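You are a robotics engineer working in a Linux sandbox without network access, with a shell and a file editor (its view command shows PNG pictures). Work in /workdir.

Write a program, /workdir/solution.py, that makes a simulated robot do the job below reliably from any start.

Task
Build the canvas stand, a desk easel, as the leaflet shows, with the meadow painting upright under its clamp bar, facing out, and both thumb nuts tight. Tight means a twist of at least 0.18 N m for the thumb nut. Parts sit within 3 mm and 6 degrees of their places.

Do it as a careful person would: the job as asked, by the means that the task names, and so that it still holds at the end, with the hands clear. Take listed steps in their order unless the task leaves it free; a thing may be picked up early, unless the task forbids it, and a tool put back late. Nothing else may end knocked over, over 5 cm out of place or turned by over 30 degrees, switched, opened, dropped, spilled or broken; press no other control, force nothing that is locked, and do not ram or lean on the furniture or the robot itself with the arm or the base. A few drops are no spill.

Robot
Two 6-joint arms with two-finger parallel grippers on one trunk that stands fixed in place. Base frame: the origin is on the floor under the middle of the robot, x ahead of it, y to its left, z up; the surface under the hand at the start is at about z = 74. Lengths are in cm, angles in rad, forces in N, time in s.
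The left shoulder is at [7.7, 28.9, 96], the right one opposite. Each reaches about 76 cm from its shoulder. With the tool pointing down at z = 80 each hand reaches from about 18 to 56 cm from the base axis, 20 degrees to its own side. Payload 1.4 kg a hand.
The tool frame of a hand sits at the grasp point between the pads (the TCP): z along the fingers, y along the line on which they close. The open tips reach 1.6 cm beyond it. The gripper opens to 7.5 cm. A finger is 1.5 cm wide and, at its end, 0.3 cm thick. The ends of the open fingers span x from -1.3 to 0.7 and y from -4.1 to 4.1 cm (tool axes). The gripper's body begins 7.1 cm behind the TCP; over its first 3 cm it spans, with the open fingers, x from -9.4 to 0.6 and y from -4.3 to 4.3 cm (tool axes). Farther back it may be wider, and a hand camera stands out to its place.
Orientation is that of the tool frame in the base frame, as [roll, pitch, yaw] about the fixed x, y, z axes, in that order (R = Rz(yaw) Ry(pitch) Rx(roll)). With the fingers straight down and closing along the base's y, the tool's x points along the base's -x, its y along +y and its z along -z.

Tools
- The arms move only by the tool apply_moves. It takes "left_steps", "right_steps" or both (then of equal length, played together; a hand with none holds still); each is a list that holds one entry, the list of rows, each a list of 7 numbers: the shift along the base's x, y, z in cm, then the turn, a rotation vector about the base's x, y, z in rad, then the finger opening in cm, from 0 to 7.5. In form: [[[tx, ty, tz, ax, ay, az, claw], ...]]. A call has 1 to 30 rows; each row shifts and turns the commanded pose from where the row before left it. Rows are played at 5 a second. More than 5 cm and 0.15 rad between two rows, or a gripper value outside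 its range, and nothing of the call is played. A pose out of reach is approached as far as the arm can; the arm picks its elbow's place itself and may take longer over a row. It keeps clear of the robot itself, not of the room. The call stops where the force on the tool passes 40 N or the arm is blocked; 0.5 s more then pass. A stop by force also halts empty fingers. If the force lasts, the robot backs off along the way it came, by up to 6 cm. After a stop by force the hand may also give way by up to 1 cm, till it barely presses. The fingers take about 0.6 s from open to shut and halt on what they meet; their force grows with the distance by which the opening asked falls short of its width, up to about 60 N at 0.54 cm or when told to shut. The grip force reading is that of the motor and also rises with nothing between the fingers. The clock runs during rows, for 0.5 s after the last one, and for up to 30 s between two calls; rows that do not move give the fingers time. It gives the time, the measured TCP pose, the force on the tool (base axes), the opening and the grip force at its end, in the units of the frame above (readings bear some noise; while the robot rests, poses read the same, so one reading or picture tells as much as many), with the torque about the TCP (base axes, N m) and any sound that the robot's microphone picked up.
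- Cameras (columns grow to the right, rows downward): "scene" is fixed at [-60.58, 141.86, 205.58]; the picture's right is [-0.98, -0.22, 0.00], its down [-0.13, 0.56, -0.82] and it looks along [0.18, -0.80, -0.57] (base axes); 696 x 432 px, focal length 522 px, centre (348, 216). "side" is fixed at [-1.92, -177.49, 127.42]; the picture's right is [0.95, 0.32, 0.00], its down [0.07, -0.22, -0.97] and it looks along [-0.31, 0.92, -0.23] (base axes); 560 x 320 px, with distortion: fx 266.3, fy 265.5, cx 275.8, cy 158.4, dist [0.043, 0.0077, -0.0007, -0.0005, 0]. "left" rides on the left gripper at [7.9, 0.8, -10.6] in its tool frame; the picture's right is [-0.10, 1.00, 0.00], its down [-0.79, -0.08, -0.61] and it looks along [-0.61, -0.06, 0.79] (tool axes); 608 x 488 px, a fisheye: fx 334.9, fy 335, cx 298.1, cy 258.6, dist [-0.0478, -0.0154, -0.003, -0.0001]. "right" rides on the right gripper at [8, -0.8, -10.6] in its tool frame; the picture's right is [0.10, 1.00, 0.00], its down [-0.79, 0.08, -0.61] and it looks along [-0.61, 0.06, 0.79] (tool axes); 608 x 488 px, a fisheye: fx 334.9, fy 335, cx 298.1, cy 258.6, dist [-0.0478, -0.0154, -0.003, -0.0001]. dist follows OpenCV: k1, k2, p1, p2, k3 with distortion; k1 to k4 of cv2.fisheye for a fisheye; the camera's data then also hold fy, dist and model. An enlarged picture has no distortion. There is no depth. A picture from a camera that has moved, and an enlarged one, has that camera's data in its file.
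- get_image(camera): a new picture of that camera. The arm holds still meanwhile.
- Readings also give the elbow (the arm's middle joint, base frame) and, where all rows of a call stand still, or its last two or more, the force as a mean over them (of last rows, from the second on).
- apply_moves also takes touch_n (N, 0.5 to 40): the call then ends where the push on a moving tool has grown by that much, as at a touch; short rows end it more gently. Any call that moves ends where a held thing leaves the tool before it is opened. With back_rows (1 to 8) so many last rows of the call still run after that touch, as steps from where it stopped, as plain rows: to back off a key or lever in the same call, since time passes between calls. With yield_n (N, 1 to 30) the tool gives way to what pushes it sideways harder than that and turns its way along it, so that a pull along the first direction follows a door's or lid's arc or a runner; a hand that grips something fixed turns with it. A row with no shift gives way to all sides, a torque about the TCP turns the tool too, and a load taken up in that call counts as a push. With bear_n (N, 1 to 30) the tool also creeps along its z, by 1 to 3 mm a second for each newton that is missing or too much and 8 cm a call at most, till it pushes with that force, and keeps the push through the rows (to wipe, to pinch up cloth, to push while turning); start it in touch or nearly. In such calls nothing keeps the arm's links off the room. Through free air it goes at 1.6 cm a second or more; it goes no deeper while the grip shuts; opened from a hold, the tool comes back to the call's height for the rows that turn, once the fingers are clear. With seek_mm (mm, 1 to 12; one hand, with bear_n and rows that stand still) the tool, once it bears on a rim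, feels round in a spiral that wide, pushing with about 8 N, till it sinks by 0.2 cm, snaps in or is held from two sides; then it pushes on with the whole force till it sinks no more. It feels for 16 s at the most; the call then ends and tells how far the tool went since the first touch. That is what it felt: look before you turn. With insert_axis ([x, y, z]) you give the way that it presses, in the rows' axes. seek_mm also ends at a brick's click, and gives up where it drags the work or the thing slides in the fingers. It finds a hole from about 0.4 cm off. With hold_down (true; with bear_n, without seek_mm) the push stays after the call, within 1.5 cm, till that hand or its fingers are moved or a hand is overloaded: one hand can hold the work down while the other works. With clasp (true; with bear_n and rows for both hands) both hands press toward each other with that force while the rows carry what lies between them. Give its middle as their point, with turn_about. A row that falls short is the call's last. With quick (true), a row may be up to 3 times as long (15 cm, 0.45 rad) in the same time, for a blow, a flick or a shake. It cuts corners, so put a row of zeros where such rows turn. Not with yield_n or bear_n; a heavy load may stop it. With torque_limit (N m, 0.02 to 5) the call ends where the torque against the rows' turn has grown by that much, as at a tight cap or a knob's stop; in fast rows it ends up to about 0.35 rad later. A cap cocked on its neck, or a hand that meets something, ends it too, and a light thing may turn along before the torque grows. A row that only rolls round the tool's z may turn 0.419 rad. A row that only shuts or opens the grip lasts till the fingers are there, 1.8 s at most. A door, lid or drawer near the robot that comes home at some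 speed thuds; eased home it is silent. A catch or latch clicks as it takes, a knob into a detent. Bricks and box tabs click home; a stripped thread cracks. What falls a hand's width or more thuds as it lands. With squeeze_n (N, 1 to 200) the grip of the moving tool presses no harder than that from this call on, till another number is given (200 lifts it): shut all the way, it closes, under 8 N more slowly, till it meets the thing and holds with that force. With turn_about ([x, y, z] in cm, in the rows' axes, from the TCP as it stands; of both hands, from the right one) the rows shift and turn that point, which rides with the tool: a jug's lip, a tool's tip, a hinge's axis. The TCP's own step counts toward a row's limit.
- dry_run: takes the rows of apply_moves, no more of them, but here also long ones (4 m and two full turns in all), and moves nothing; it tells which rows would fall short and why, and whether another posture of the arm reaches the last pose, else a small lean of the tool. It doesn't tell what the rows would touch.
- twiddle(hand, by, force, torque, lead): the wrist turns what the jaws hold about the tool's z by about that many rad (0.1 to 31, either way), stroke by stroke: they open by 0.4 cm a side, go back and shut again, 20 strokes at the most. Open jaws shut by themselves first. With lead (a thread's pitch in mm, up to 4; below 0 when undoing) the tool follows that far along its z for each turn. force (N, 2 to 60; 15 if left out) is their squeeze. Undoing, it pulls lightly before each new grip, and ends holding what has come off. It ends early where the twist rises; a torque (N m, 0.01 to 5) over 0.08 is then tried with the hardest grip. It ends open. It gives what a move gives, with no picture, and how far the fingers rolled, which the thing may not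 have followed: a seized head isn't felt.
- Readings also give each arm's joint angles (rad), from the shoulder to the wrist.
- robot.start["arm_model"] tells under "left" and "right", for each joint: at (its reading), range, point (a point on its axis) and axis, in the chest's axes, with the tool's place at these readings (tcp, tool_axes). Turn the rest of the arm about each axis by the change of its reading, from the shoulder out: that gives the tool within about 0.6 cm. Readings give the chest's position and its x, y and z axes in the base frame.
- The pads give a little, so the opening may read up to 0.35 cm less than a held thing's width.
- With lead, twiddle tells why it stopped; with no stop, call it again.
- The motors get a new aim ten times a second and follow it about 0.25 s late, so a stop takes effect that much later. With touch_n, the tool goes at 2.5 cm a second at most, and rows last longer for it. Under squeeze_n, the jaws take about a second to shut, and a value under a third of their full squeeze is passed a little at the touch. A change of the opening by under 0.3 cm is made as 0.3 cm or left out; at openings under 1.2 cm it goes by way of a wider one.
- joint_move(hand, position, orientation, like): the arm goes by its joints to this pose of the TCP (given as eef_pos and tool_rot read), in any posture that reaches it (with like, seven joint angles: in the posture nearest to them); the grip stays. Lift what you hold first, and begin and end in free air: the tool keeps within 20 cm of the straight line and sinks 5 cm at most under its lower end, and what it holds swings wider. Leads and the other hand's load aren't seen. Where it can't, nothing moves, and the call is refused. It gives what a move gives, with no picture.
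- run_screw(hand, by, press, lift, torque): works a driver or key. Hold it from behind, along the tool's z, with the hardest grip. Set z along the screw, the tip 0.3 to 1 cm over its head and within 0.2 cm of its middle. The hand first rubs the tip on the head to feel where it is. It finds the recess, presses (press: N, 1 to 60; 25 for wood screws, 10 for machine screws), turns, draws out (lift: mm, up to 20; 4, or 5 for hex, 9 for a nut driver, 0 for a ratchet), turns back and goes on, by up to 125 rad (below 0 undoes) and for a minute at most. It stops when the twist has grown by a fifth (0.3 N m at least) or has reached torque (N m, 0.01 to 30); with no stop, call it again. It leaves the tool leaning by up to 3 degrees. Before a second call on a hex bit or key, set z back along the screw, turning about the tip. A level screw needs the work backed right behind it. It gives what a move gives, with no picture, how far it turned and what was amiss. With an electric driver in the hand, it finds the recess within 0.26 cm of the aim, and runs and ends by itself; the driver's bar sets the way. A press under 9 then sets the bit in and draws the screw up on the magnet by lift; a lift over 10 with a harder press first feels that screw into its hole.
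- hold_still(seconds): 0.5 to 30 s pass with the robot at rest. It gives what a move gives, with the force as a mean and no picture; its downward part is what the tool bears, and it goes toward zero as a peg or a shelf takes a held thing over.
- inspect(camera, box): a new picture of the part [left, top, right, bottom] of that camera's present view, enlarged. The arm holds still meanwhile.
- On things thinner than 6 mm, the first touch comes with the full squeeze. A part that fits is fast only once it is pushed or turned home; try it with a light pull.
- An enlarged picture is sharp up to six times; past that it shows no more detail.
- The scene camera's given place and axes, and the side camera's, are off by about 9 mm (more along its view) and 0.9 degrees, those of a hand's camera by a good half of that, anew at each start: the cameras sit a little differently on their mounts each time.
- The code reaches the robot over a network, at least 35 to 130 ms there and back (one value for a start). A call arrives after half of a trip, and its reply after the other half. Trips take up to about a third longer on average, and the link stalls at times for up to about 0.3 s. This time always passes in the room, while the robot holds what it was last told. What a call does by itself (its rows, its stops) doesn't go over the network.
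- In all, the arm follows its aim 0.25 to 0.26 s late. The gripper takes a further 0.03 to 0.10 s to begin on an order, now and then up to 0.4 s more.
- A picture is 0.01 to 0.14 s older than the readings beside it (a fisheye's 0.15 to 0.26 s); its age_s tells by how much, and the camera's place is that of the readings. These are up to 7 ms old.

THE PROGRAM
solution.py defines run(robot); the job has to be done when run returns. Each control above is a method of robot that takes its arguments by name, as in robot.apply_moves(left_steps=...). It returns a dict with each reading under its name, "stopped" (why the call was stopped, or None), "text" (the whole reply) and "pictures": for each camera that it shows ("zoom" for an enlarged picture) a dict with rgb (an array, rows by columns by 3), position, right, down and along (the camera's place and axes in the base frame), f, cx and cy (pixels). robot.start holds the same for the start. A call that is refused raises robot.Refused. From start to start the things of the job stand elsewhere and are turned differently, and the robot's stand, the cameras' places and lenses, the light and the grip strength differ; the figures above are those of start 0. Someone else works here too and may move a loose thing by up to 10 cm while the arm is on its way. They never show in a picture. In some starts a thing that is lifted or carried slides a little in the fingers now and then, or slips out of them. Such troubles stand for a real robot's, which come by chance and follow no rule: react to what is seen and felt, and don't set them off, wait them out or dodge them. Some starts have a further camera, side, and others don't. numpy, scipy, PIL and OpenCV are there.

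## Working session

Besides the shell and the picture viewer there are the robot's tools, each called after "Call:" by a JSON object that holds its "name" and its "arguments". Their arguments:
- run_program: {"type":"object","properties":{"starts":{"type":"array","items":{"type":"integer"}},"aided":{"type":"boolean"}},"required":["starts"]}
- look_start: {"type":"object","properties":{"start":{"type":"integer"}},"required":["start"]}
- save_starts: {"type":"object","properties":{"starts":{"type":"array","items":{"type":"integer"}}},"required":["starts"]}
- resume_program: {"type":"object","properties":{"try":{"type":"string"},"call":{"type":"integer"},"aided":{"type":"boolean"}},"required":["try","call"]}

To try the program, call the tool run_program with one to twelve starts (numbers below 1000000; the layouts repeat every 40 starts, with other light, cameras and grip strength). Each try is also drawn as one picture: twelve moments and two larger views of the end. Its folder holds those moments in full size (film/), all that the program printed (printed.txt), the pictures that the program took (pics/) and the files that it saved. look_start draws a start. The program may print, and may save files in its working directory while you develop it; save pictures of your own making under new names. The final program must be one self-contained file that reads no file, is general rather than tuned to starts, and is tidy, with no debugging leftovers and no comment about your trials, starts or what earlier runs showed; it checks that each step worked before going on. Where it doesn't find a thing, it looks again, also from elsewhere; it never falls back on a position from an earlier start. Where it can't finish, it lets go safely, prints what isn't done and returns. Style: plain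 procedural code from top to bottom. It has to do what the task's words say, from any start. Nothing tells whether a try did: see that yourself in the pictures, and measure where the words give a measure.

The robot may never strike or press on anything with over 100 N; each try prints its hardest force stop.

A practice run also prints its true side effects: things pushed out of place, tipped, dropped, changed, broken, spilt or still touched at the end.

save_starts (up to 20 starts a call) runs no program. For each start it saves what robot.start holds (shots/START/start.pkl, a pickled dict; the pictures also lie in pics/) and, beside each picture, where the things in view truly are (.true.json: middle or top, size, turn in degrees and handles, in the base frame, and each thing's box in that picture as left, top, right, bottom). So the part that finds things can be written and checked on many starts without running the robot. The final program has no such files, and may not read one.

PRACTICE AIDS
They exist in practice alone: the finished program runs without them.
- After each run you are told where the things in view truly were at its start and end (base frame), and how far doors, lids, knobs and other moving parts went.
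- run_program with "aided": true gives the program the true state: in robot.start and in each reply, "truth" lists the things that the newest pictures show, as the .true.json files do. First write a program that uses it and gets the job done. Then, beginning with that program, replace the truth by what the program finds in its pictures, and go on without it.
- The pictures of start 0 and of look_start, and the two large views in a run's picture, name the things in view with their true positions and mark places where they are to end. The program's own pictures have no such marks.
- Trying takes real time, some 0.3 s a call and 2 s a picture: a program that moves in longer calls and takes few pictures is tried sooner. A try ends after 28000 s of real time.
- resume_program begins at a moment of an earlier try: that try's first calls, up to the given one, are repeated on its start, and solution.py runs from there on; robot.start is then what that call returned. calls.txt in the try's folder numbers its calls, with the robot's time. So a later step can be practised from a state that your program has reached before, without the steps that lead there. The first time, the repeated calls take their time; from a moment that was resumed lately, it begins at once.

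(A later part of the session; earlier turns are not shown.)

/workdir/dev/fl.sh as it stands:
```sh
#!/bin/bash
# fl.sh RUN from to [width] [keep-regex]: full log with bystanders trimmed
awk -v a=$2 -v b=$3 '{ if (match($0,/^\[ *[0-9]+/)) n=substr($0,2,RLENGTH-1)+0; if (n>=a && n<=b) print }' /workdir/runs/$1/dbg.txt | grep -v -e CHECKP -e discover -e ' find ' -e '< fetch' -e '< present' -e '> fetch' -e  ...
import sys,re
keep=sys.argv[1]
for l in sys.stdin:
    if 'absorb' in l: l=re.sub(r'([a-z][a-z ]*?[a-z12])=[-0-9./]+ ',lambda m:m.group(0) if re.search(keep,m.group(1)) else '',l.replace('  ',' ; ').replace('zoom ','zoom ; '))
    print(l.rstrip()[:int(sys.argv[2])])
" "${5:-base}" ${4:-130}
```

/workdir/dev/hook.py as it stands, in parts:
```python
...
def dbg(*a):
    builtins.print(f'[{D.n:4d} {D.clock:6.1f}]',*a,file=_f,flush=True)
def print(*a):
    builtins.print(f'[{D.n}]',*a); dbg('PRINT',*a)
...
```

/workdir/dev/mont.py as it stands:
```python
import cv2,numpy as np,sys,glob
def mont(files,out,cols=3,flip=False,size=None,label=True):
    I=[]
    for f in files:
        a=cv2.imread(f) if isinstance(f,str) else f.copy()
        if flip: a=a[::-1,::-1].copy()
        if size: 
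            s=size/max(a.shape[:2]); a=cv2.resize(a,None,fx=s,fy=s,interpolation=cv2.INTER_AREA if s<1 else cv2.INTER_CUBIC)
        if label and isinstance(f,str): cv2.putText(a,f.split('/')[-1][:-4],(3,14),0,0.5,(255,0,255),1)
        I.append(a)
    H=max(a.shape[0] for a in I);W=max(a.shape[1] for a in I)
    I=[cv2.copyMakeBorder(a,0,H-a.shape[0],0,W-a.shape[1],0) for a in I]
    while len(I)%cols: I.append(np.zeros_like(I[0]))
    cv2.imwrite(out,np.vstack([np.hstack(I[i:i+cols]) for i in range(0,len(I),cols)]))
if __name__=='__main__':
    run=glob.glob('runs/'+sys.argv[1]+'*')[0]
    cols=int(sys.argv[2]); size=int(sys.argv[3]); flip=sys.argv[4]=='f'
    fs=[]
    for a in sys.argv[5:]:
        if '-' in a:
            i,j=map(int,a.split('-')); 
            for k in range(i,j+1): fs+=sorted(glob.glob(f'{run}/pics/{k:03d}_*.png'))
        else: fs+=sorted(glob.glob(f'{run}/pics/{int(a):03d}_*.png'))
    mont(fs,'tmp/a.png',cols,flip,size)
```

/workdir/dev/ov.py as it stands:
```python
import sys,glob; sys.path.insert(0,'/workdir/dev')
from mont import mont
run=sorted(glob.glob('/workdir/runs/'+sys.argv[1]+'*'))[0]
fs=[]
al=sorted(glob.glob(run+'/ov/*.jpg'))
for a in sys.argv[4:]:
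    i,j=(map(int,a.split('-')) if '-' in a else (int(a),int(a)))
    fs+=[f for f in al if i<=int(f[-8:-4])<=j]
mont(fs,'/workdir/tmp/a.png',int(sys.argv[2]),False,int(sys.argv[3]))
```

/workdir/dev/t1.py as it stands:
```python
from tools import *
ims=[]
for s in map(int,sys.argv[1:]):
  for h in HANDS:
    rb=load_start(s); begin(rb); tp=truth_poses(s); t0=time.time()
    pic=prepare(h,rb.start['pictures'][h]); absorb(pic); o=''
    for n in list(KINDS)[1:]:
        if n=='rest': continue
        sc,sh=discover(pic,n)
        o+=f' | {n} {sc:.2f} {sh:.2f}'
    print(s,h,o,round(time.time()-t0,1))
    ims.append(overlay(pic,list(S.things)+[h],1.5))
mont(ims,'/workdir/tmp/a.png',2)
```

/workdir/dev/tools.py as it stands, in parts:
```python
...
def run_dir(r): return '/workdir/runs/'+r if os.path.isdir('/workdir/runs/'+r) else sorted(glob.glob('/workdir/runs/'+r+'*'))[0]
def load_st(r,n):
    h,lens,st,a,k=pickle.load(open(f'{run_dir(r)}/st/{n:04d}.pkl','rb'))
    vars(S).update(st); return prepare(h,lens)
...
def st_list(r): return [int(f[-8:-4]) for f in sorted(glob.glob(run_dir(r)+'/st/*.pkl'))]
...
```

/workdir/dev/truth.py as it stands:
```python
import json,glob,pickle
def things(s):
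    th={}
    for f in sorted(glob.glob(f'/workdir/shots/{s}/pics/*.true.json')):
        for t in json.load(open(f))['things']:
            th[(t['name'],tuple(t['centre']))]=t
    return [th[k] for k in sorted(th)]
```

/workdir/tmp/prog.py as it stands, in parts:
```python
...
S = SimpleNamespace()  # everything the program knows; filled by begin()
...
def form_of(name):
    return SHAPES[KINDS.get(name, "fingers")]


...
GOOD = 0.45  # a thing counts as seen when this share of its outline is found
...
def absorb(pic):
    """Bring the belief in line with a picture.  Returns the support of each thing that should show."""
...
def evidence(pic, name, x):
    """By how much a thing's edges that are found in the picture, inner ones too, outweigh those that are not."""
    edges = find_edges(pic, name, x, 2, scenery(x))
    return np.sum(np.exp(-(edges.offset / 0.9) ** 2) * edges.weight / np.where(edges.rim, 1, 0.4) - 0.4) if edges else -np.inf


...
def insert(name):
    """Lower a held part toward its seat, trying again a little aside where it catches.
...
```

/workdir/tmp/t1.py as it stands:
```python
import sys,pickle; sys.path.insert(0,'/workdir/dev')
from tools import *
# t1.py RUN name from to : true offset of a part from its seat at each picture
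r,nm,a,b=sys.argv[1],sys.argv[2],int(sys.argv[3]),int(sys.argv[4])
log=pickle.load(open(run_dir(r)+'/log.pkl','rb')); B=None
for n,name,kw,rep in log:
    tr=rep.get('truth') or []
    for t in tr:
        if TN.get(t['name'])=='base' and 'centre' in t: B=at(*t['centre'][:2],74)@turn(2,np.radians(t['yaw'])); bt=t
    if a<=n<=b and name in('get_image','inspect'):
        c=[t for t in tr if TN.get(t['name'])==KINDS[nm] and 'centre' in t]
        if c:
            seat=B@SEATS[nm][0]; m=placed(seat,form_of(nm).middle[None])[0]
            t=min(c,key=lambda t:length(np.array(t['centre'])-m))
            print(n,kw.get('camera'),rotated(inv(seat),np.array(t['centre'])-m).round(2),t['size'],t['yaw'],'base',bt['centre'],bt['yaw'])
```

View /workdir/tmp/a.png

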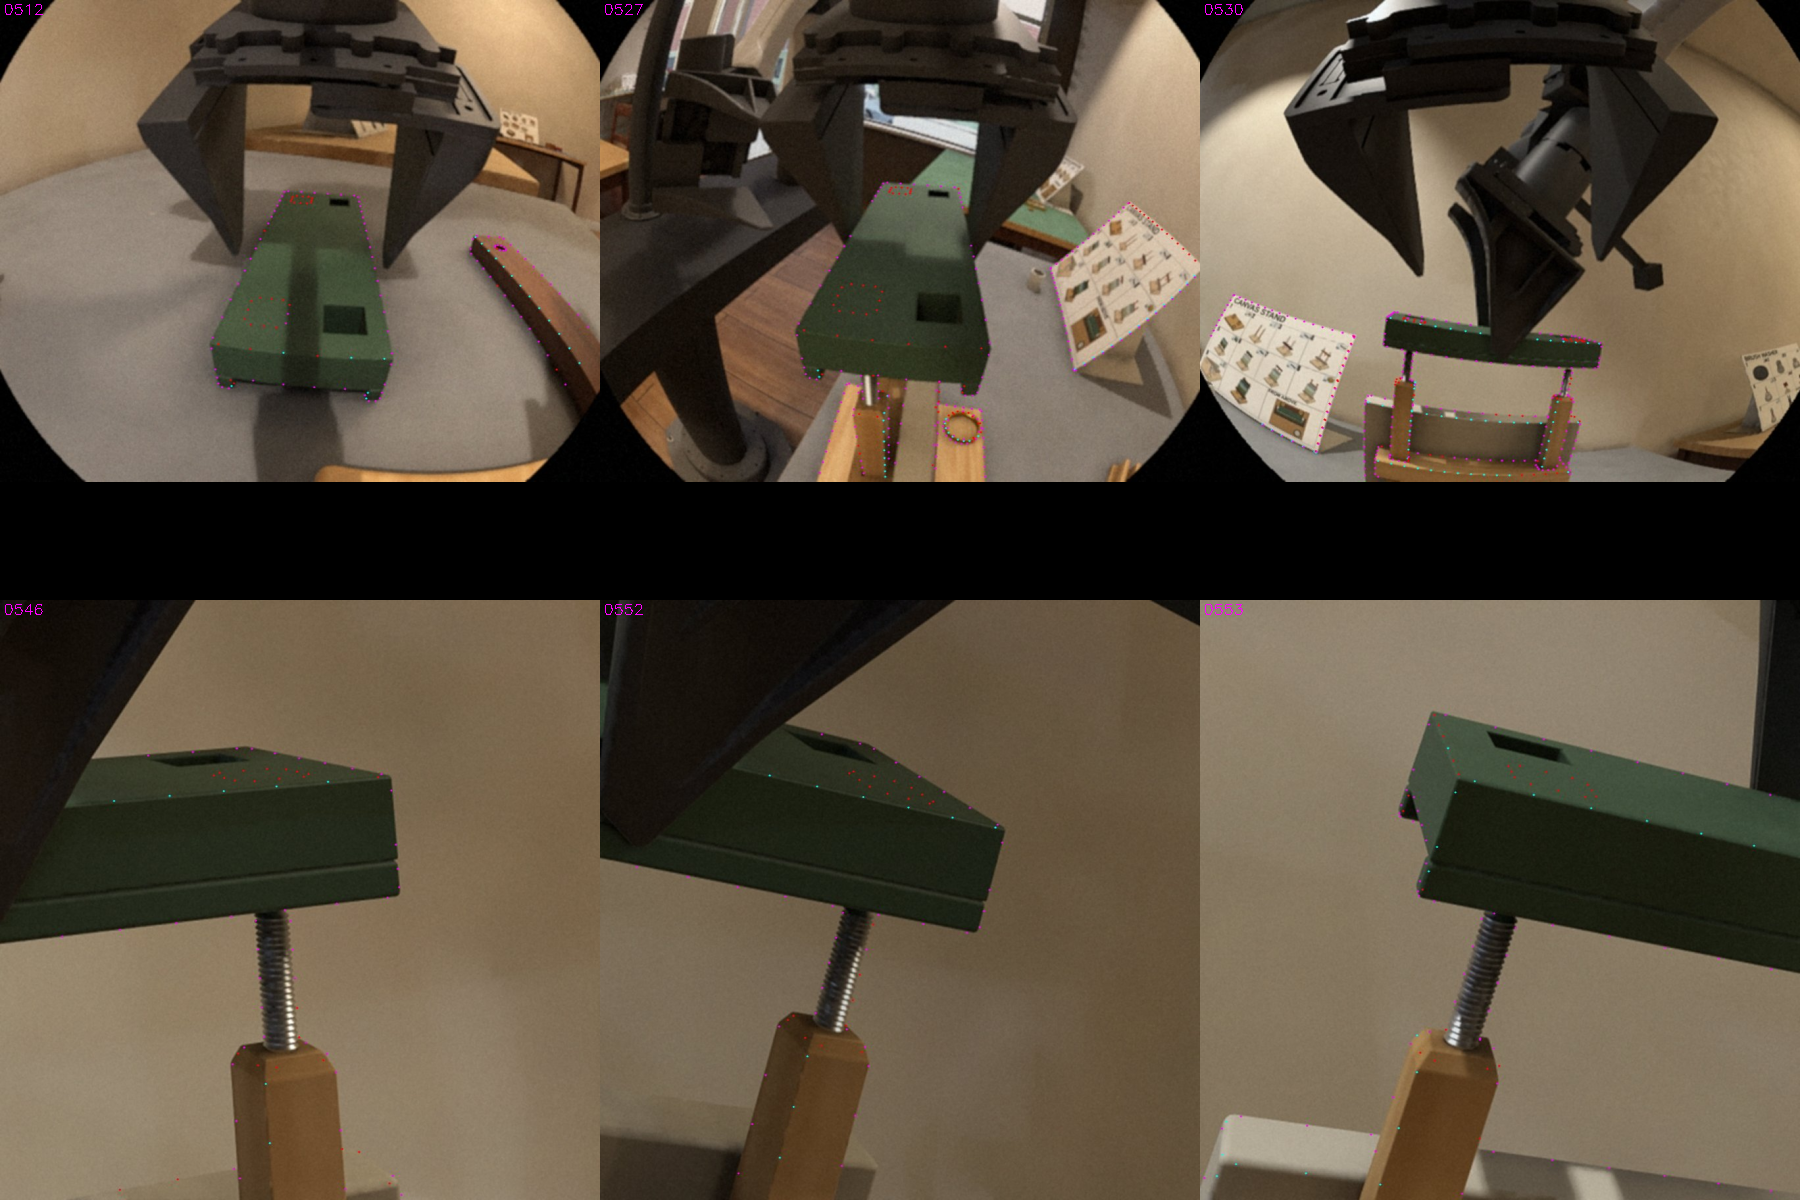

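```bash
cd /workdir; sed -n 1,39p dev/tools.py; sed -n 60,134p src/4_estimate.py; sed -n 100,118p src/2_shapes.py; grep -n "clamp bar" runs/037_start69/dbg.txt | grep discover | head
```

```text
import sys,pickle,time,os
sys.path.insert(0,'/workdir/tmp'); sys.path.insert(0,'/workdir/dev')
import prog as G
from prog import *
from truth import things
from mont import mont
np.set_printoptions(precision=3,suppress=True,linewidth=200)
TN={'easel base':'base','easel upright':'upright','easel ledge':'ledge','back rail':'back rail','clamp bar':'clamp bar','head rail':'head rail','thumb nut':'nut','small brush cup':'cup','poppy meadow painting':'painting','canvas rest':'rest','leaflet':'leaflet'}
def true_pose(t):
    k=TN[t['name']]; f=SHAPES[k]; c=t['centre']; R=turn(2,np.radians(t['yaw']))
    if k=='leaflet': return at(c[0],c[1],74)@R
    if k=='painting': return at(c[0],c[1],74.8)@R
    if k=='upright': return at(c[0],c[1],74.6)@R@turn(0,-PI/2)@at(z=-11.55)
    return at(c[0],c[1],0)@R@f.lies[0]
def truth_poses(s):
    out={}
    for t in things(s):
        k=TN[t['name']]; n=k if k in KINDS else (k+' 1' if k+' 1' not in out else k+' 2')
        out[n]=true_pose(t)
    return out
def load_start(s):
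    return SimpleNamespace(start=pickle.load(open(f'/workdir/shots/{s}/start.pkl','rb')))
def overlay(pic,names=None,scale=1,x=None,flip=True):
    x=S.x if x is None else x
    im=cv2.resize(pic.lens['rgb'][:,:,::-1],None,fx=scale,fy=scale,interpolation=cv2.INTER_CUBIC)
    sol=scenery(x) if S.things else None
    for n in (names or list(S.things)):
        e=find_edges(pic,n,x,2,sol)
        if e is None: continue
        u=project(pic.lens,placed(relative_chain(pic,n,x)[0],e.points))
        good=(np.abs(e.offset)<1.3)*e.weight*np.clip(e.agree/0.15,0,1)/np.where(e.rim,1,.4)
        for p,g,r in zip((u+.5)*scale-.5,good,e.rim):
            cv2.circle(im,(int(p[0]*16),int(p[1]*16)),int(13*scale**.5),((255,0,255) if r else (255,255,0)) if g>.5 else (0,0,255),-1,cv2.LINE_AA,4)
    return im[::-1,::-1].copy() if flip else im
import glob
def run_dir(r): return '/workdir/runs/'+r if os.path.isdir('/workdir/runs/'+r) else sorted(glob.glob('/workdir/runs/'+r+'*'))[0]
def load_st(r,n):
    h,lens,st,a,k=pickle.load(open(f'{run_dir(r)}/st/{n:04d}.pkl','rb'))
    vars(S).update(st); return prepare(h,lens)
    if name in HANDS:
        errors = x[ARM_SLOT[name]].reshape(6, 6)
        root = S.arm[name].root @ nudge(errors[1])
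        frames = arm_frames(root, true_joints(name, x))
        T = frames[-1] @ nudge(errors[2])
        axes = np.stack([adjoint(F)[:, axis] for F, axis in zip(frames, JOINT_AXES)], 1)
        J = np.zeros((6, STATE))
        J[:, ARM_SLOT[name]] = np.hstack([axes, adjoint(root), adjoint(T), axes * S.arm[name].lever,
                                          np.zeros((6, 6)), axes])
        return T, J
    thing = S.things[name]
    T, J = chain(thing.parent, x)
    T = T @ thing.pose @ nudge(x[SLOT[name]])
    J[:, SLOT[name]] += adjoint(T)
    return T, J


def camera_chain(hand, x):
    T, J = chain(hand, x)
    mount = np.arange(STATE)[ARM_SLOT[hand]][24:30]
    T = T @ S.arm[hand].mount @ nudge(x[mount])
    J[:, mount] += adjoint(T)
    return T, J


def where(name):
    return chain(name, S.x)[0]


def form_of(name):
    return SHAPES[KINDS.get(name, "fingers")]


def middle_of(name):
    return placed(where(name), form_of(name).middle[None])[0]


def put(name, parent, T, covariance):
    """Start the belief about a thing anew: it is at world pose T and moves with its parent."""
    S.things[name] = SimpleNamespace(parent=parent, pose=inv(where(parent)) @ T, firm=False, trust=2)
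    slot = SLOT[name]
    S.x[slot] = S.P[slot] = S.P[:, slot] = 0
    S.P[slot, slot] = covariance


def loosen(name, covariance):
    S.P[SLOT[name], SLOT[name]] += covariance
    S.things[name].firm = False


def retwin(name, twin):
    """Describe a symmetric thing by another of its equal poses."""
    S.things[name].pose = S.things[name].pose @ twin
    A, slot = adjoint(inv(twin)), SLOT[name]
    S.P[slot] = A @ S.P[slot]
    S.P[:, slot] = S.P[:, slot] @ A.T


def forget(name):
    """Count a thing as lost.  One that lay on the table is still kept clear of there, until it is found again."""
    S.last_seen[name] = SimpleNamespace(pose=where(name), parent=S.things[name].parent)
    del S.things[name]


def commit(x, P):
    S.x, S.P = x.copy(), (P + P.T) / 2
    for name, thing in S.things.items():
        thing.pose = thing.pose @ nudge(S.x[SLOT[name]])
        S.x[SLOT[name]] = 0


def children(parent):
    return [name for name, thing in S.things.items() if thing.parent == parent]


    return form


def on_table(form, way):
    """The pose of a thing that is turned this way and touches the table with its middle over the origin."""
    middle = rotated(way, form.middle)
    return at(-middle[0], -middle[1], TABLE_Z - rotated(way, form.skin)[:, 2].min()) @ way


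def bar(size, offset, hole, colour, extra=(), **traits):
    """A cross bar; its origin is on the underside, midway between the two holes."""
    marks = []
    for x, (z, face) in ((x, top) for x in (-6, 6) for top in ((size[2], Z), (0, -Z))):
        if len(hole) == 2:
            marks += square_hole(at(x, 0, z), *hole, colour, face)
        else:
            marks += circle(np.array([x, 0, z]), hole[0] / 2, face, -1, colour, count=10)
    return shape([box(at(0, offset, size[2] / 2), size, colour), *extra], marks, **traits)

8:[   5   10.4]   discover clamp bar True [ 0. -0.  1.] clamp bar:(3.7,2.6,-0.0)
```

```bash
cd /workdir; bash dev/fl.sh 037_start74 505 680 170 "base|head" | grep -v "line_up\|claw\|post_watcher\|view" | head -150
```

```text
[ 505  863.5]    sink 4.06 lag 0.41 push 0.4 [-0.01  0.03  4.45 -0.01  0.02  4.5 ] [-0.2, 0.0, 0.5]
[ 506  865.9]    sink 3.05 lag 0.45 push 1.2 [ 0.05  0.01  3.48  0.05 -0.03  3.53] [0.2, 0.9, 1.4]
[ 507  867.2]    sink 2.65 lag 0.35 push 1.3 [ 0.05  0.02  2.98  0.05 -0.02  3.03] [1.1, 2.0, 1.7]
[ 508  868.4]    sink 2.25 lag 0.28 push 0.8 [ 0.01  0.02  2.52  0.01 -0.05  2.55] [1.1, 2.2, 1.2]
[ 509  869.6]    sink 1.85 lag 0.41 push 0.1 [ 0.04 -0.05  2.23  0.04 -0.12  2.28] [-0.1, 0.3, 0.3]
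[ 510  871.0]    sink 0.35 lag 0.42 push -0.1 [ 0.1  -0.08  0.74  0.1  -0.15  0.8 ] [0.3, 0.0, 0.1]
[ 511  872.2]    sink -0.05 lag 0.27 push 0.7 [ 0.07 -0.03  0.21  0.07 -0.1   0.23] [0.0, 0.9, 0.9]
[ 512  873.4]    sink -0.45 lag 0.39 push 2.4 [ 0.09 -0.01 -0.08  0.09 -0.06 -0.04] [0.3, 1.4, 2.7]
[ 513  874.3]    sink -0.5 lag 0.42 push 2.2 [ 0.04 -0.1  -0.1   0.04 -0.17 -0.06] [1.2, 0.6, 2.7]
[ 515 ; 875.3] absorb left ; 0.2s
[ 516 ; 875.3] absorb right ; 0.3s
[ 516  875.3]    after sink [ 0.04 -0.08  0.07  0.04 -0.08  0.16]
[ 516  875.3] > let_go clamp bar base
[ 518  880.0]   glide right calls 1 err [ 0.16  0.21 -0.05] [ 0.38 -0.64 -0.24] F [-1.2, -2.2, -1.7]
[ 519 ; 880.0] absorb right ; 0.1s
[ 519  880.0] < let_go clamp bar base  3.7s
[ 519  880.0] < mount clamp bar  79.0s
[ 519  880.0] > mount head rail
[ 519  880.0] > take right head rail 218
[ 523 ; 894.4] absorb right ; head rail=0.97/0.15 0.1s
[ 526  898.1]   glide right calls 3 err [-0.03 -0.1  -0.04] [ 0.16  0.06 -0.38] F [-4.1, 0.4, 0.7]
[ 527 ; 898.1] absorb right ; head rail=0.84/0.15 0.5s
[ 529  900.5]   glide right calls 2 err [ 0.05 -0.09 -0.02] [-0.03  0.12  0.02] F [-5.0, -0.4, 1.1]
[ 531  904.3]   glide right calls 1 err [-0.09 -0.01 -0.42] [ 0.35  0.21 -0.3 ] F [0.1, 0.3, -1.2]
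[ 532 ; 904.3] absorb right ; head rail=0.68/0.04 0.4s
[ 532  904.3] < take right head rail 218  16.4s
[ 535 ; 913.3] absorb right ; head rail=0.06/0.00 1.6s
[ 538 ; 920.2] absorb left ; base=0.77/0.30 head rail=0.84/0.16 0.8s
[ 539  923.9]   glide right calls 1 err [-0.11 -0.08 -0.25] [-0.26  0.95  0.26] F [1.2, 2.3, 1.7]
[ 540 ; 923.9] absorb left ; base=0.74/0.09 head rail=0.95/0.15 0.4s
[ 541 ; 923.9] absorb right ; base=0.81/0.07 head rail=0.74/1.77 1.0s
[ 542 ; 923.9] absorb left zoom ; head rail=0.31/0.00 0.4s
[ 543 ; 923.9] absorb left zoom ; head rail=0.07/0.01 0.2s
[ 545 ; 926.9] absorb left ; base=0.75/0.01 head rail=0.27/0.01 1.2s
[ 546 ; 926.9] absorb right ; base=0.78/0.09 head rail=0.70/0.01 0.6s
[ 547 ; 926.9] absorb left zoom ; head rail=0.26/0.00 0.2s
[ 548 ; 926.9] absorb left zoom ; head rail=0.10/0.01 0.5s
[ 551 ; 942.3] absorb left ; base=0.79/0.24 head rail=0.95/1.77 1.2s
[ 552 ; 942.3] absorb right ; base=0.83/0.07 head rail=0.74/1.77 0.9s
[ 553 ; 942.3] absorb left zoom ; head rail=0.28/0.00 0.2s
[ 554 ; 942.3] absorb left zoom ; head rail=0.02/0.01 0.4s
[ 556  952.1]    sink 1.89 lag 0.01 push -0.3 [-0.1  -0.05  1.9  -0.1  -0.06  1.91] [-0.1, 0.4, -0.6]
[ 557  953.3]    sink 1.49 lag 0.2 push 1.3 [-0.09 -0.05  1.66 -0.09 -0.04  1.72] [0.4, 0.8, 1.1]
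[ 558  954.5]    sink 0.35 lag 0.52 push 5.4 [ 0.06 -0.16  0.8   0.06 -0.19  0.95] [-0.1, 0.6, 5.2]
[ 560 ; 955.5] absorb left ; base=0.77/0.06 head rail=0.93/1.71 0.9s
[ 561 ; 955.5] absorb right ; head rail=0.93/1.62 0.7s
[ 562 ; 955.5] absorb left zoom ; head rail=0.36/0.01 0.2s
[ 563 ; 955.5] absorb left zoom ; head rail=0.01/0.00 0.4s
[ 563  955.5]    after sink [ 0.07 -0.15  0.98  0.06 -0.18  1.24]
[ 564  959.6]   glide right calls 1 err [0.04 0.09 0.08] [-0.2  -0.63  0.04] F [-2.0, -2.5, -1.6]
[ 565  960.8]    sink 0.35 lag 0.42 push 6.7 [ 0.06 -0.15  0.7   0.06 -0.15  0.84] [0.2, 0.8, 5.6]
[ 567 ; 961.8] absorb left ; base=0.76/0.08 head rail=0.95/1.72 1.4s
[ 568 ; 961.8] absorb right ; head rail=0.78/1.50 0.8s
[ 569 ; 961.8] absorb left zoom ; head rail=0.30/0.00 0.2s
[ 570 ; 961.8] absorb left zoom ; head rail=0.02/0.00 0.2s
[ 570  961.8]    after sink [ 0.09 -0.08  0.96  0.09 -0.18  1.29]
[ 571  966.2]   glide right calls 1 err [ 0.04 -0.07 -0.09] [ 0.25 -0.1  -0.1 ] F [-1.9, -2.3, -1.9]
[ 572  967.4]    sink 0.35 lag -0.06 push 2.6 [-0.12  0.03  0.37 -0.12  0.01  0.22] [0.0, -0.8, 1.1]
[ 573  968.6]    sink -0.05 lag -0.12 push 2.9 [-0.12  0.02 -0.09 -0.12 -0.01 -0.24] [0.9, 1.1, 1.6]
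[ 574  969.8]    sink -0.45 lag 0.19 push 7.3 [-0.   -0.05 -0.22 -0.   -0.1  -0.3 ] [-0.2, -0.8, 5.9]
[ 575  970.8]    sink -0.5 lag 0.3 push 7.8 [-0.01 -0.08 -0.17 -0.01 -0.12 -0.23] [0.3, 0.8, 6.5]
[ 577 ; 971.8] absorb left ; base=0.75/0.08 head rail=0.93/1.51 0.9s
[ 578 ; 971.8] absorb right ; head rail=0.77/1.41 1.0s
[ 579 ; 971.8] absorb left zoom ; head rail=0.27/0.00 0.2s
[ 580 ; 971.8] absorb left zoom ; head rail=0.03/0.01 0.3s
[ 580  971.8]    after sink [ 0.09  0.01 -0.06  0.09 -0.17 -0.06]
[ 580  971.8] > let_go head rail base
[ 582  978.2]   glide right calls 1 err [ 0.23 -0.11 -0.36] [ 0.5   0.49 -0.07] F [-0.9, 0.2, -0.9]
[ 583 ; 978.2] absorb right ; head rail=0.32/0.06 0.2s
[ 583  978.2] < let_go head rail base  3.3s
[ 583  978.2] > confirm head rail
[ 586 ; 985.2] absorb left ; base=0.80/0.07 head rail=0.31/0.09 0.5s
[ 589 ; 989.7] absorb left ; base=0.76/0.12 head rail=0.93/0.25 0.3s
[ 592 ; 994.4] absorb right ; base=0.86/0.26 head rail=0.94/0.24 0.3s
[ 592  994.4]    is_home head rail False [ 0.11 -0.11  0.28 -0.08  0.12  2.43] rot [ -2.98 -10.33   0.82] head rail:(-0.4,0.8,0.1) base:(-0.5,0.9,0.2)
[ 592  994.4] < confirm head rail  12.2s
[ 592  994.4] < mount head rail TROUBLE the head rail is not on its place
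[ 592  994.4] PRINT Setback: the head rail is not on its place.
[ 592  994.4] > confirm head rail
[ 595 ; 998.1] absorb left ; base=0.70/0.09 head rail=0.90/0.14 0.4s
[ 598 1000.9] absorb left ; base=0.82/0.09 head rail=0.94/0.10 0.3s
[ 601 1007.4] absorb left ; base=0.84/0.26 head rail=0.97/0.19 0.7s
[ 601 1007.4]    is_home head rail False [ 0.07 -0.13  0.25 -0.12  0.15  2.38] rot [ -2.97 -10.22   1.04] head rail:(-0.4,0.8,0.0) base:(-0.5,0.9,0.2)
[ 601 1007.4] < confirm head rail  9.5s
[ 601 1007.4] > mount head rail
[ 601 1007.4] > retake head rail
[ 604 1012.9] absorb right ; head rail=0.16/0.11 0.5s
[ 605 1014.6]   glide right calls 1 err [-0.03  0.04  0.05] [-0.18 -0.19 -0.03] F [1.2, 1.2, 0.5]
[ 605 1014.6] < retake head rail TROUBLE the head rail is not where it was
[ 605 1014.6] < mount head rail TROUBLE the head rail is not where it was
[ 605 1014.6] PRINT Setback: the head rail is not where it was.
[ 605 1014.6] > confirm head rail
[ 608 1017.8] absorb left ; base=0.76/0.24 head rail=0.92/0.17 0.5s
[ 611 1025.2] absorb left ; base=0.73/0.07 head rail=0.94/0.12 0.7s
[ 614 1029.0] absorb left ; base=0.83/0.11 head rail=0.95/0.08 0.2s
[ 614 1029.0]    is_home head rail False [ 0.12 -0.12  0.29 -0.08  0.18  2.46] rot [ -3.42 -10.43   1.11] head rail:(-0.5,0.8,0.1) base:(-0.5,0.9,0.2)
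[ 614 1029.0] < confirm head rail  10.5s
[ 614 1029.0] > mount head rail
[ 614 1029.0] > retake head rail
[ 617 1031.3] absorb right ; head rail=0.26/0.14 0.2s
[ 618 1032.7]   glide right calls 1 err [ 0.02 -0.06 -0.09] [ 0.23 -0.24  0.04] F [3.1, 2.4, 1.0]
[ 618 1032.7] < retake head rail TROUBLE the head rail is not where it was
[ 618 1032.7] < mount head rail TROUBLE the head rail is not where it was
[ 618 1032.7] PRINT Setback: the head rail is not where it was.
[ 618 1032.7] > confirm head rail
[ 621 1034.7] absorb left ; base=0.78/0.16 head rail=0.92/0.11 0.4s
[ 624 1037.6] absorb left ; base=0.77/0.06 head rail=0.90/0.03 0.2s
[ 627 1040.3] absorb left ; base=0.77/0.11 head rail=0.95/0.08 0.2s
[ 627 1040.3]    is_home head rail False [ 0.09 -0.11  0.3  -0.1   0.16  2.38] rot [-3.02 -9.98  1.05] head rail:(-0.5,0.8,0.1) base:(-0.5,0.9,0.2)
[ 627 1040.3] < confirm head rail  6.9s
[ 627 1040.3] > mount head rail
[ 627 1040.3] > retake head rail
[ 630 1042.7] absorb right ; head rail=0.18/0.07 0.2s
[ 631 1044.0]   glide right calls 1 err [0.04 0.04 0.03] [-0.01 -0.12 -0.05] F [-1.4, -0.7, 0.5]
[ 631 1044.0] < retake head rail TROUBLE the head rail is not where it was
[ 631 1044.0] < mount head rail TROUBLE the head rail is not where it was
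[ 631 1044.0] PRINT Setback: the head rail is not where it was.
[ 631 1044.0] > confirm head rail
[ 634 1046.2] absorb left ; base=0.79/0.07 head rail=0.95/0.08 0.2s
[ 637 1049.2] absorb left ; base=0.69/0.14 head rail=0.93/0.11 0.7s
[ 640 1055.6] absorb right ; base=0.82/0.19 head rail=0.73/0.14 0.4s
[ 640 1055.6]    is_home head rail False [ 11.92   0.16   2.46 -11.87  -0.13   0.27] rot [  16.46   -4.97 -178.06] head rail:(-0.5,0.8,0.1) base:(-0.5,0.9,0.2)
[ 640 1055.6] < confirm head rail  9.3s
[ 640 1055.6] > mount head rail
[ 640 1055.6] > retake head rail
[ 646 1066.9] < retake head rail TROUBLE no free way was found for the right hand
[ 646 1066.9] < mount head rail TROUBLE no free way was found for the right hand
[ 646 1066.9] PRINT Setback: no free way was found for the right hand.
[ 646 1066.9] > confirm head rail
[ 649 1071.5] absorb left ; base=0.82/0.11 head rail=0.96/0.10 0.6s
[ 652 1074.2] absorb left ; base=0.80/0.11 head rail=0.93/0.07 0.2s
[ 656 1082.6] absorb right ; base=0.71/0.10 head rail=0.64/0.09 0.3s
[ 656 1082.6]    is_home head rail False [ 11.89   0.17   2.43 -11.91  -0.13   0.26] rot [  16.32   -5.53 -178.09] head rail:(-0.5,0.8,0.1) base:(-0.5,0.9,0.2)
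[ 656 1082.6] < confirm head rail  10.9s
[ 656 1082.6] > mount head rail
[ 656 1082.6] > retake head rail
[ 663 1094.4] < retake head rail TROUBLE no free way was found for the right hand
[ 663 1094.4] < mount head rail TROUBLE no free way was found for the right hand
[ 663 1094.4] PRINT Setback: no free way was found for the right hand.
[ 663 1094.4] > confirm head rail
[ 666 1098.7] absorb left ; base=0.82/0.11 head rail=0.96/0.08 0.3s
[ 669 1101.1] absorb left ; base=0.76/0.22 head rail=0.89/0.16 0.2s
[ 672 1103.4] absorb left ; base=0.79/0.11 head rail=0.87/0.09 0.2s
[ 672 1103.4]    is_home head rail False [ 11.9    0.18   2.44 -11.9   -0.13   0.29] rot [  16.15   -4.97 -178.01] head rail:(-0.5,0.8,0.1) base:(-0.5,0.9,0.2)
[ 672 1103.4] < confirm head rail  7.3s
[ 672 1103.4] > mount head rail
[ 672 1103.4] > retake head rail
[ 678 1112.3] < retake head rail TROUBLE no free way was found for the right hand
[ 678 1112.3] < mount head rail TROUBLE no free way was found for the right hand
[ 678 1112.3] PRINT Setback: no free way was found for the right hand.
```

```bash
cd /workdir; python3 tmp/t1.py 037_start74 'head rail' 530 605 2>&1 | cut -c1-110; python3 dev/ov.py 037_start74 4 480 523 527 532 535 540 541 542 546 551 561 578 604
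```

```text
532 right [-50.68 -28.49 -25.42] [15.6, 2.4, 1.2] 114.0 base [43.1, 13.2, 77.2] 82.0
535 right [-0.04 -0.13  5.79] [15.6, 2.4, 1.2] -98.0 base [43.1, 13.2, 77.2] 82.0
538 left [-0.04 -0.13  5.79] [15.6, 2.4, 1.2] -97.0 base [43.1, 13.2, 77.2] 82.0
540 left [-0.04  0.42  3.15] [15.6, 2.4, 1.2] -97.0 base [43.1, 13.2, 77.2] 82.0
541 right [-0.04  0.42  3.15] [15.6, 2.4, 1.2] -97.0 base [43.1, 13.2, 77.2] 82.0
542 left [-0.04  0.42  3.15] [15.6, 2.4, 1.2] -97.0 base [43.1, 13.2, 77.2] 82.0
543 left [-0.04  0.42  3.15] [15.6, 2.4, 1.2] -97.0 base [43.1, 13.2, 77.2] 82.0
545 left [-0.04  0.42  3.15] [15.6, 2.4, 1.2] -97.0 base [43.1, 13.2, 77.2] 82.0
546 right [-0.04  0.42  3.15] [15.6, 2.4, 1.2] -97.0 base [43.1, 13.2, 77.2] 82.0
547 left [-0.04  0.42  3.15] [15.6, 2.4, 1.2] -97.0 base [43.1, 13.2, 77.2] 82.0
548 left [-0.04  0.42  3.15] [15.6, 2.4, 1.2] -97.0 base [43.1, 13.2, 77.2] 82.0
551 left [-0.04  0.42  3.15] [15.6, 2.4, 1.2] -97.0 base [43.1, 13.2, 77.2] 82.0
552 right [-0.04  0.42  3.15] [15.6, 2.4, 1.2] -97.0 base [43.1, 13.2, 77.2] 82.0
553 left [-0.04  0.42  3.15] [15.6, 2.4, 1.2] -97.0 base [43.1, 13.2, 77.2] 82.0
554 left [-0.04  0.42  3.15] [15.6, 2.4, 1.2] -97.0 base [43.1, 13.2, 77.2] 82.0
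560 left [-0.28  0.06  2.76] [15.6, 2.4, 1.2] -94.0 base [43.1, 13.2, 77.2] 82.0
561 right [-0.28  0.06  2.76] [15.6, 2.4, 1.2] -94.0 base [43.1, 13.2, 77.2] 82.0
562 left [-0.28  0.06  2.76] [15.6, 2.4, 1.2] -94.0 base [43.1, 13.2, 77.2] 82.0
563 left [-0.28  0.06  2.76] [15.6, 2.4, 1.2] -94.0 base [43.1, 13.2, 77.2] 82.0
567 left [-0.18  0.11  2.57] [15.6, 2.4, 1.2] -94.0 base [43.1, 13.2, 77.2] 82.0
568 right [-0.18  0.11  2.57] [15.6, 2.4, 1.2] -94.0 base [43.1, 13.2, 77.2] 82.0
569 left [-0.18  0.11  2.57] [15.6, 2.4, 1.2] -94.0 base [43.1, 13.2, 77.2] 82.0
570 left [-0.18  0.11  2.57] [15.6, 2.4, 1.2] -94.0 base [43.1, 13.2, 77.2] 82.0
577 left [-0.15  0.16  1.35] [15.6, 2.4, 1.2] -94.0 base [43.1, 13.2, 77.2] 82.0
578 right [-0.15  0.16  1.35] [15.6, 2.4, 1.2] -94.0 base [43.1, 13.2, 77.2] 82.0
579 left [-0.15  0.16  1.35] [15.6, 2.4, 1.2] -94.0 base [43.1, 13.2, 77.2] 82.0
580 left [-0.15  0.16  1.35] [15.6, 2.4, 1.2] -94.0 base [43.1, 13.2, 77.2] 82.0
583 right [-0.18  0.36  1.39] [15.6, 2.4, 1.2] -94.0 base [43.1, 13.2, 77.2] 82.0
586 left [-0.18  0.36  1.39] [15.6, 2.4, 1.2] -94.0 base [43.1, 13.2, 77.2] 82.0
589 left [-0.18  0.36  1.39] [15.6, 2.4, 1.2] -94.0 base [43.1, 13.2, 77.2] 82.0
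592 right [-0.18  0.36  1.39] [15.6, 2.4, 1.2] -94.0 base [43.1, 13.2, 77.2] 82.0
595 left [-0.18  0.36  1.39] [15.6, 2.4, 1.2] -94.0 base [43.1, 13.2, 77.2] 82.0
598 left [-0.18  0.36  1.39] [15.6, 2.4, 1.2] -94.0 base [43.1, 13.2, 77.2] 82.0
601 left [-0.18  0.36  1.39] [15.6, 2.4, 1.2] -94.0 base [43.1, 13.2, 77.2] 82.0
604 right [-0.18  0.36  1.39] [15.6, 2.4, 1.2] -94.0 base [43.1, 13.2, 77.2] 82.0
```

View /workdir/tmp/a.png

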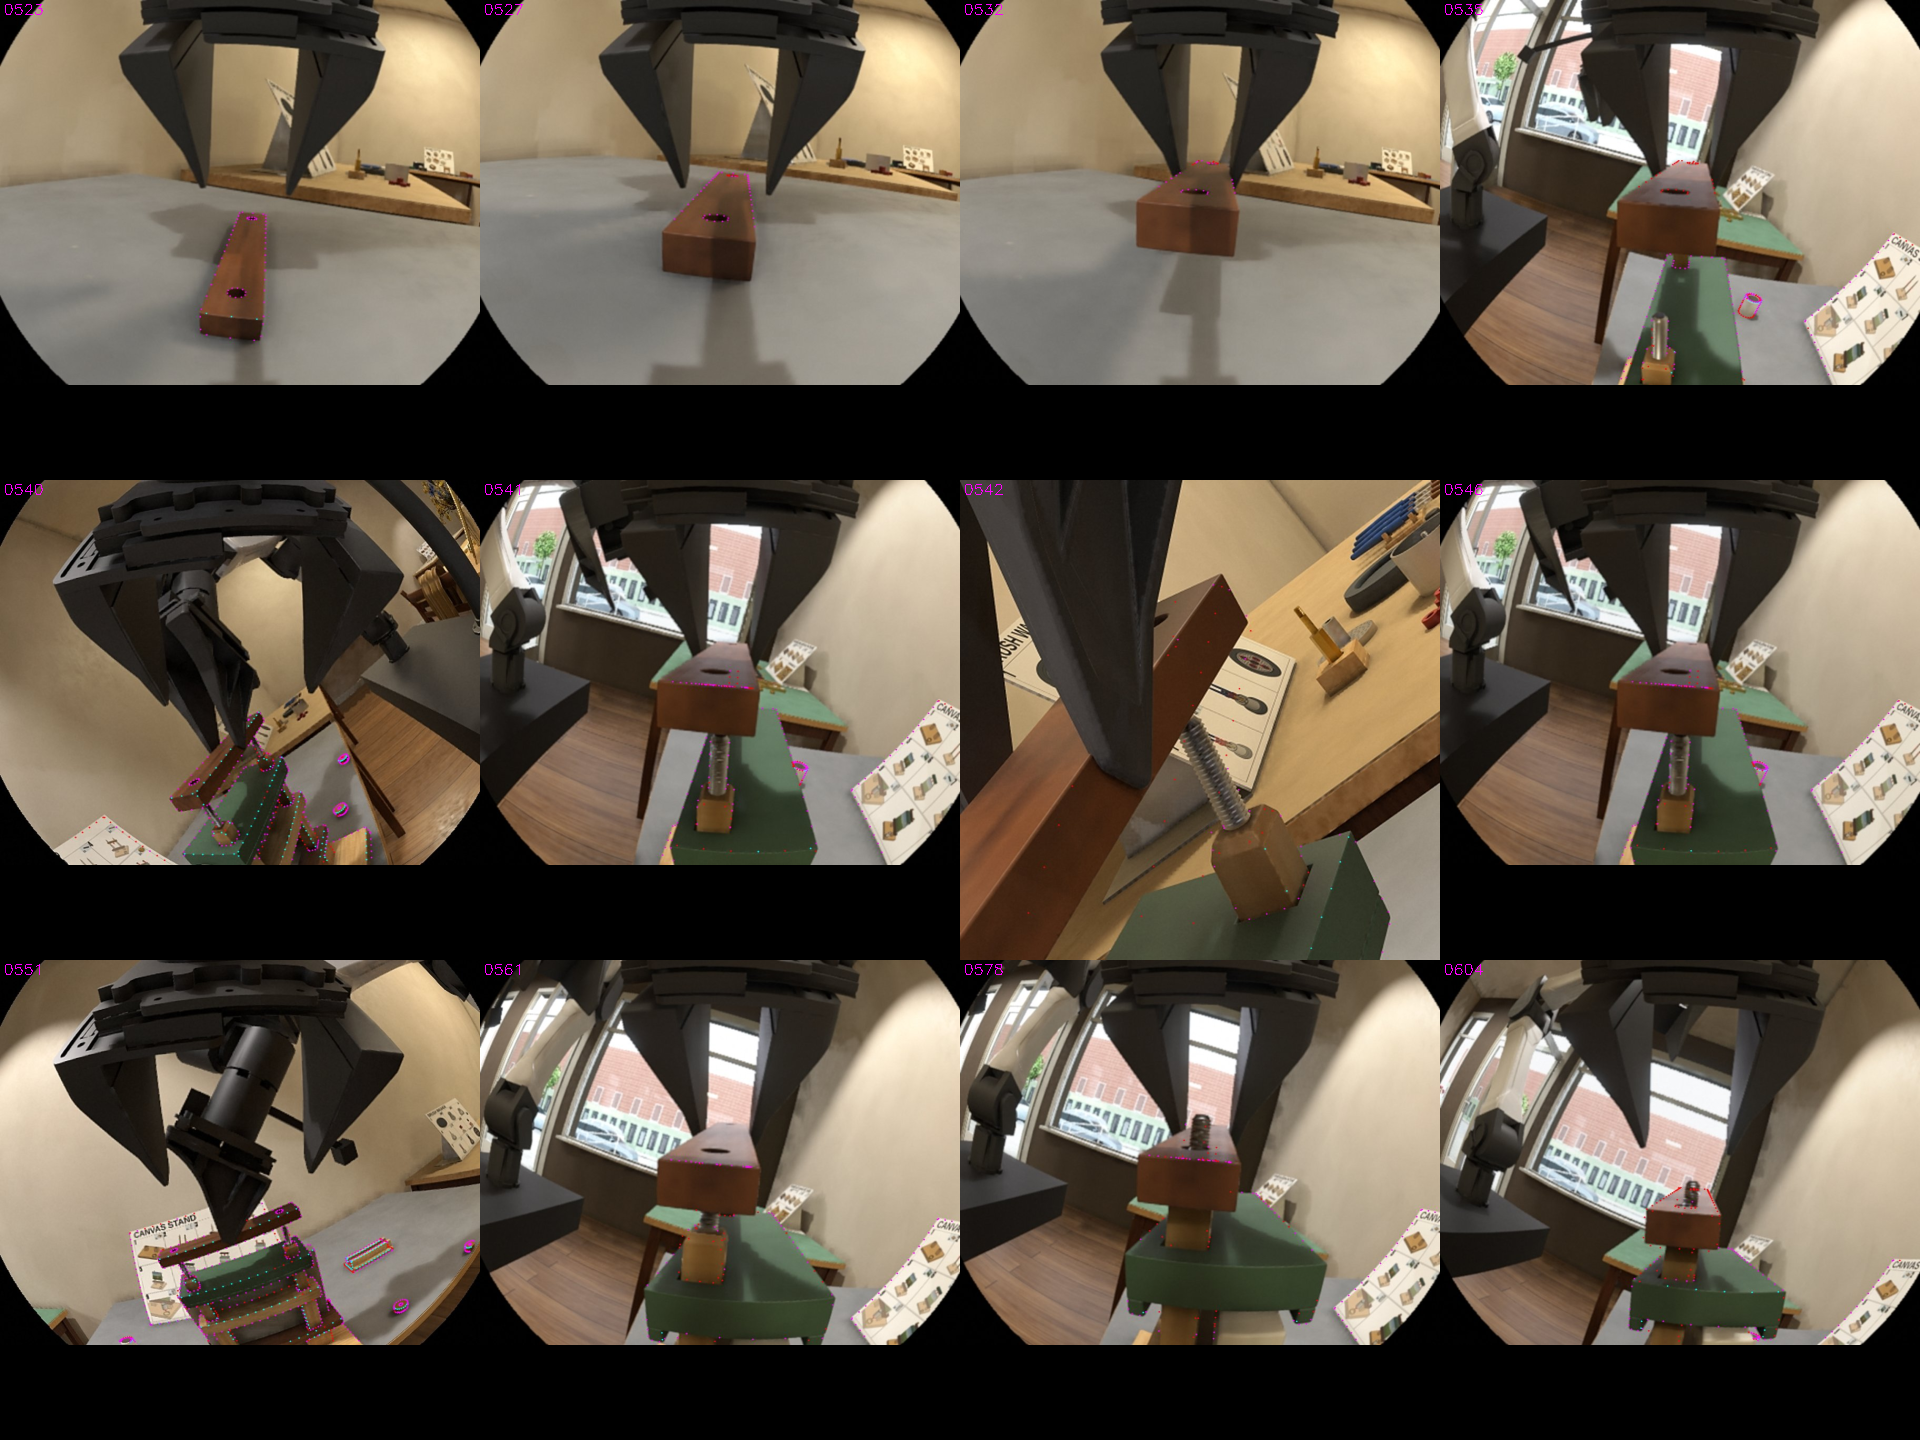

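```bash
cd /workdir; cat > tmp/fl1.py <<'EOF'
import sys; sys.path.insert(0,'/workdir/dev')
from tools import *
import re
def diff(pic,name):
    e0=evidence(pic,name,S.x); p=S.things[name].pose
    S.things[name].pose=p@form_of(name).flip
    e1=evidence(pic,name,S.x); S.things[name].pose=p
    return e0-e1
for r in sys.argv[1:]:
    L=st_list(r); txt=open(run_dir(r)+'/dbg.txt').read()
    takes=[int(m) for m in re.findall(r'\[ *(\d+) +[\d.]+\] > take \w+ (?:clamp bar|ledge)',txt)]
    pick=L[:14]+[n for t in takes[:4] for n in [m for m in L if m>t][:2]]
    out={k:[] for k in ('clamp bar','ledge','upright 1','base')}
    for n in pick:
        pic=load_st(r,n); sh=absorb(pic)
        for k in out:
            if k in S.things and S.things[k].parent=='table' and sh.get(k,0)>GOOD:
                out[k].append(f'{diff(pic,k):.0f}'+('*' if n>L[13] else ''))
    for k in out: print(r,k,' '.join(out[k]),flush=True)
EOF
export OMP_NUM_THREADS=1; (python3 tmp/fl1.py 037_start69 037_start71 037_start72 037_start73 037_start74 > tmp/o1.txt 2>&1 &  python3 tmp/fl1.py 037_start76 037_start77 037_start78 037_start79 037_start98 > tmp/o2.txt 2>&1; wait); cat tmp/o1.txt tmp/o2.txt | sort -k2,2 -s
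```

```text
037_start69 base 74 82 66 59 63 65 68 68 62 66 60 62 73 43* 19*
037_start71 base 67 74 69 60 77 75 82 88 93 83 67 68 67 1* -0* 27* 16*
037_start72 base 81 73 65 56 49 76 75 82 85 85 67 76 81 1* 0*
037_start73 base 78 82 64 26 82 75 70 77 59 67 76 68 8* 2* 26* 22*
037_start74 base 74 91 63 77 76 71 72 64 68 68 71 65 65 6* 2*
037_start76 base 83 78 55 57 68 73 70 56 49 52 70 52 52 50* 38* 26* 16*
037_start77 base 79 86 63 67 66 96 82 76 87 68 79 83 85 26* 23* 28* 11*
037_start78 base 90 68 52 62 8 88 89 67 64 89 75 82 79 2* -1* 32* 33*
037_start79 base 75 74 67 49 66 66 84 87 89 79 64 67 66 55* 56*
037_start98 base 85 79 65 70 45 79 77 74 88 84 77 69 74 53* 51* 1* -0* 2* 0*
037_start69 clamp bar -21 -20 -21 -12 -1 -18 -22 -21 -20 -7 -11 -21 -21 -3* -17* -12*
037_start71 clamp bar 12 11 11 22 22 11 11 22 21 9 22 11 19* 15*
037_start72 clamp bar 13 5 22 23 16 18 22 18 18* 14*
037_start73 clamp bar 5 11 23 19 11 11 23 19* 16*
037_start74 clamp bar 23 8 22 23 20 11 13 22 1 0 23 16*
037_start76 clamp bar 20 8 18 23 19 11 11 23 23 17* 11*
037_start77 clamp bar 10 17 22 10 19 23 20 16* 15*
037_start78 clamp bar 11 10 10 23 22 3 11 23 23 20* 18*
037_start79 clamp bar 23 21 21 22 21 23 19 23 22 20 22 22 14* 15* 18* 15*
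037_start98 clamp bar 10 7 9 23 21 10 21 22 17* 13*
037_start69 ledge 50 41 7 43 21 33 44 41 39 38 34 52* 43*
037_start71 ledge 53 36 48 26 9 40 55 41 53* 48*
037_start72 ledge 58 58 3 53 4 52 38 30 38 65 47 44* 45*
037_start73 ledge 57 49 55 53 44 58 32 40 53 42 64 9 48 53* 26*
037_start74 ledge 28 65 10 54 30 24 48 44 49 42 46 26* 27*
037_start76 ledge 47 52 29 40 45 35 24 30 39 29 57 inf 33 56* 49* 30* 37*
037_start77 ledge 38 61 3 36 57 33 16 45 52 39 41 17 46 52* 50* 58* 57*
037_start78 ledge 30 57 33 27 54 14 38 42 36 25 55 50 13* 14*
037_start79 ledge 55 22 35 30 14 42 35 44 66* 57*
037_start98 ledge 30 61 10 13 54 4 36 30 33 31 59 44 42* 40* 30* 38*
037_start69 upright 1 28 55 51 37 40 43 38 36 21 37 48 0 33
037_start71 upright 1 38 50 35 18 45 18 45 37 16 42 55 6 34
037_start72 upright 1 26 54 44 32 56 37 61 41 23 55 56 4 52
037_start73 upright 1 27 52 48 28 35 56 54 51 32 51 37 3 49
037_start74 upright 1 44 59 7 25 44 28 42 29 19 35 53 22
037_start76 upright 1 31 52 34 30 57 35 40 41 25 49 21 10 36 48* 41*
037_start77 upright 1 35 53 34 24 62 50 57 48 31 54 28 10 47
037_start78 upright 1 34 56 44 23 32 56 55 54 37 58 30 5 52
037_start79 upright 1 39 53 28 23 30 30 32 35 19 43 59 4 29
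037_start98 upright 1 37 55 60 38 33 63 41 41 36 55 43 7 53 51* 35*
```

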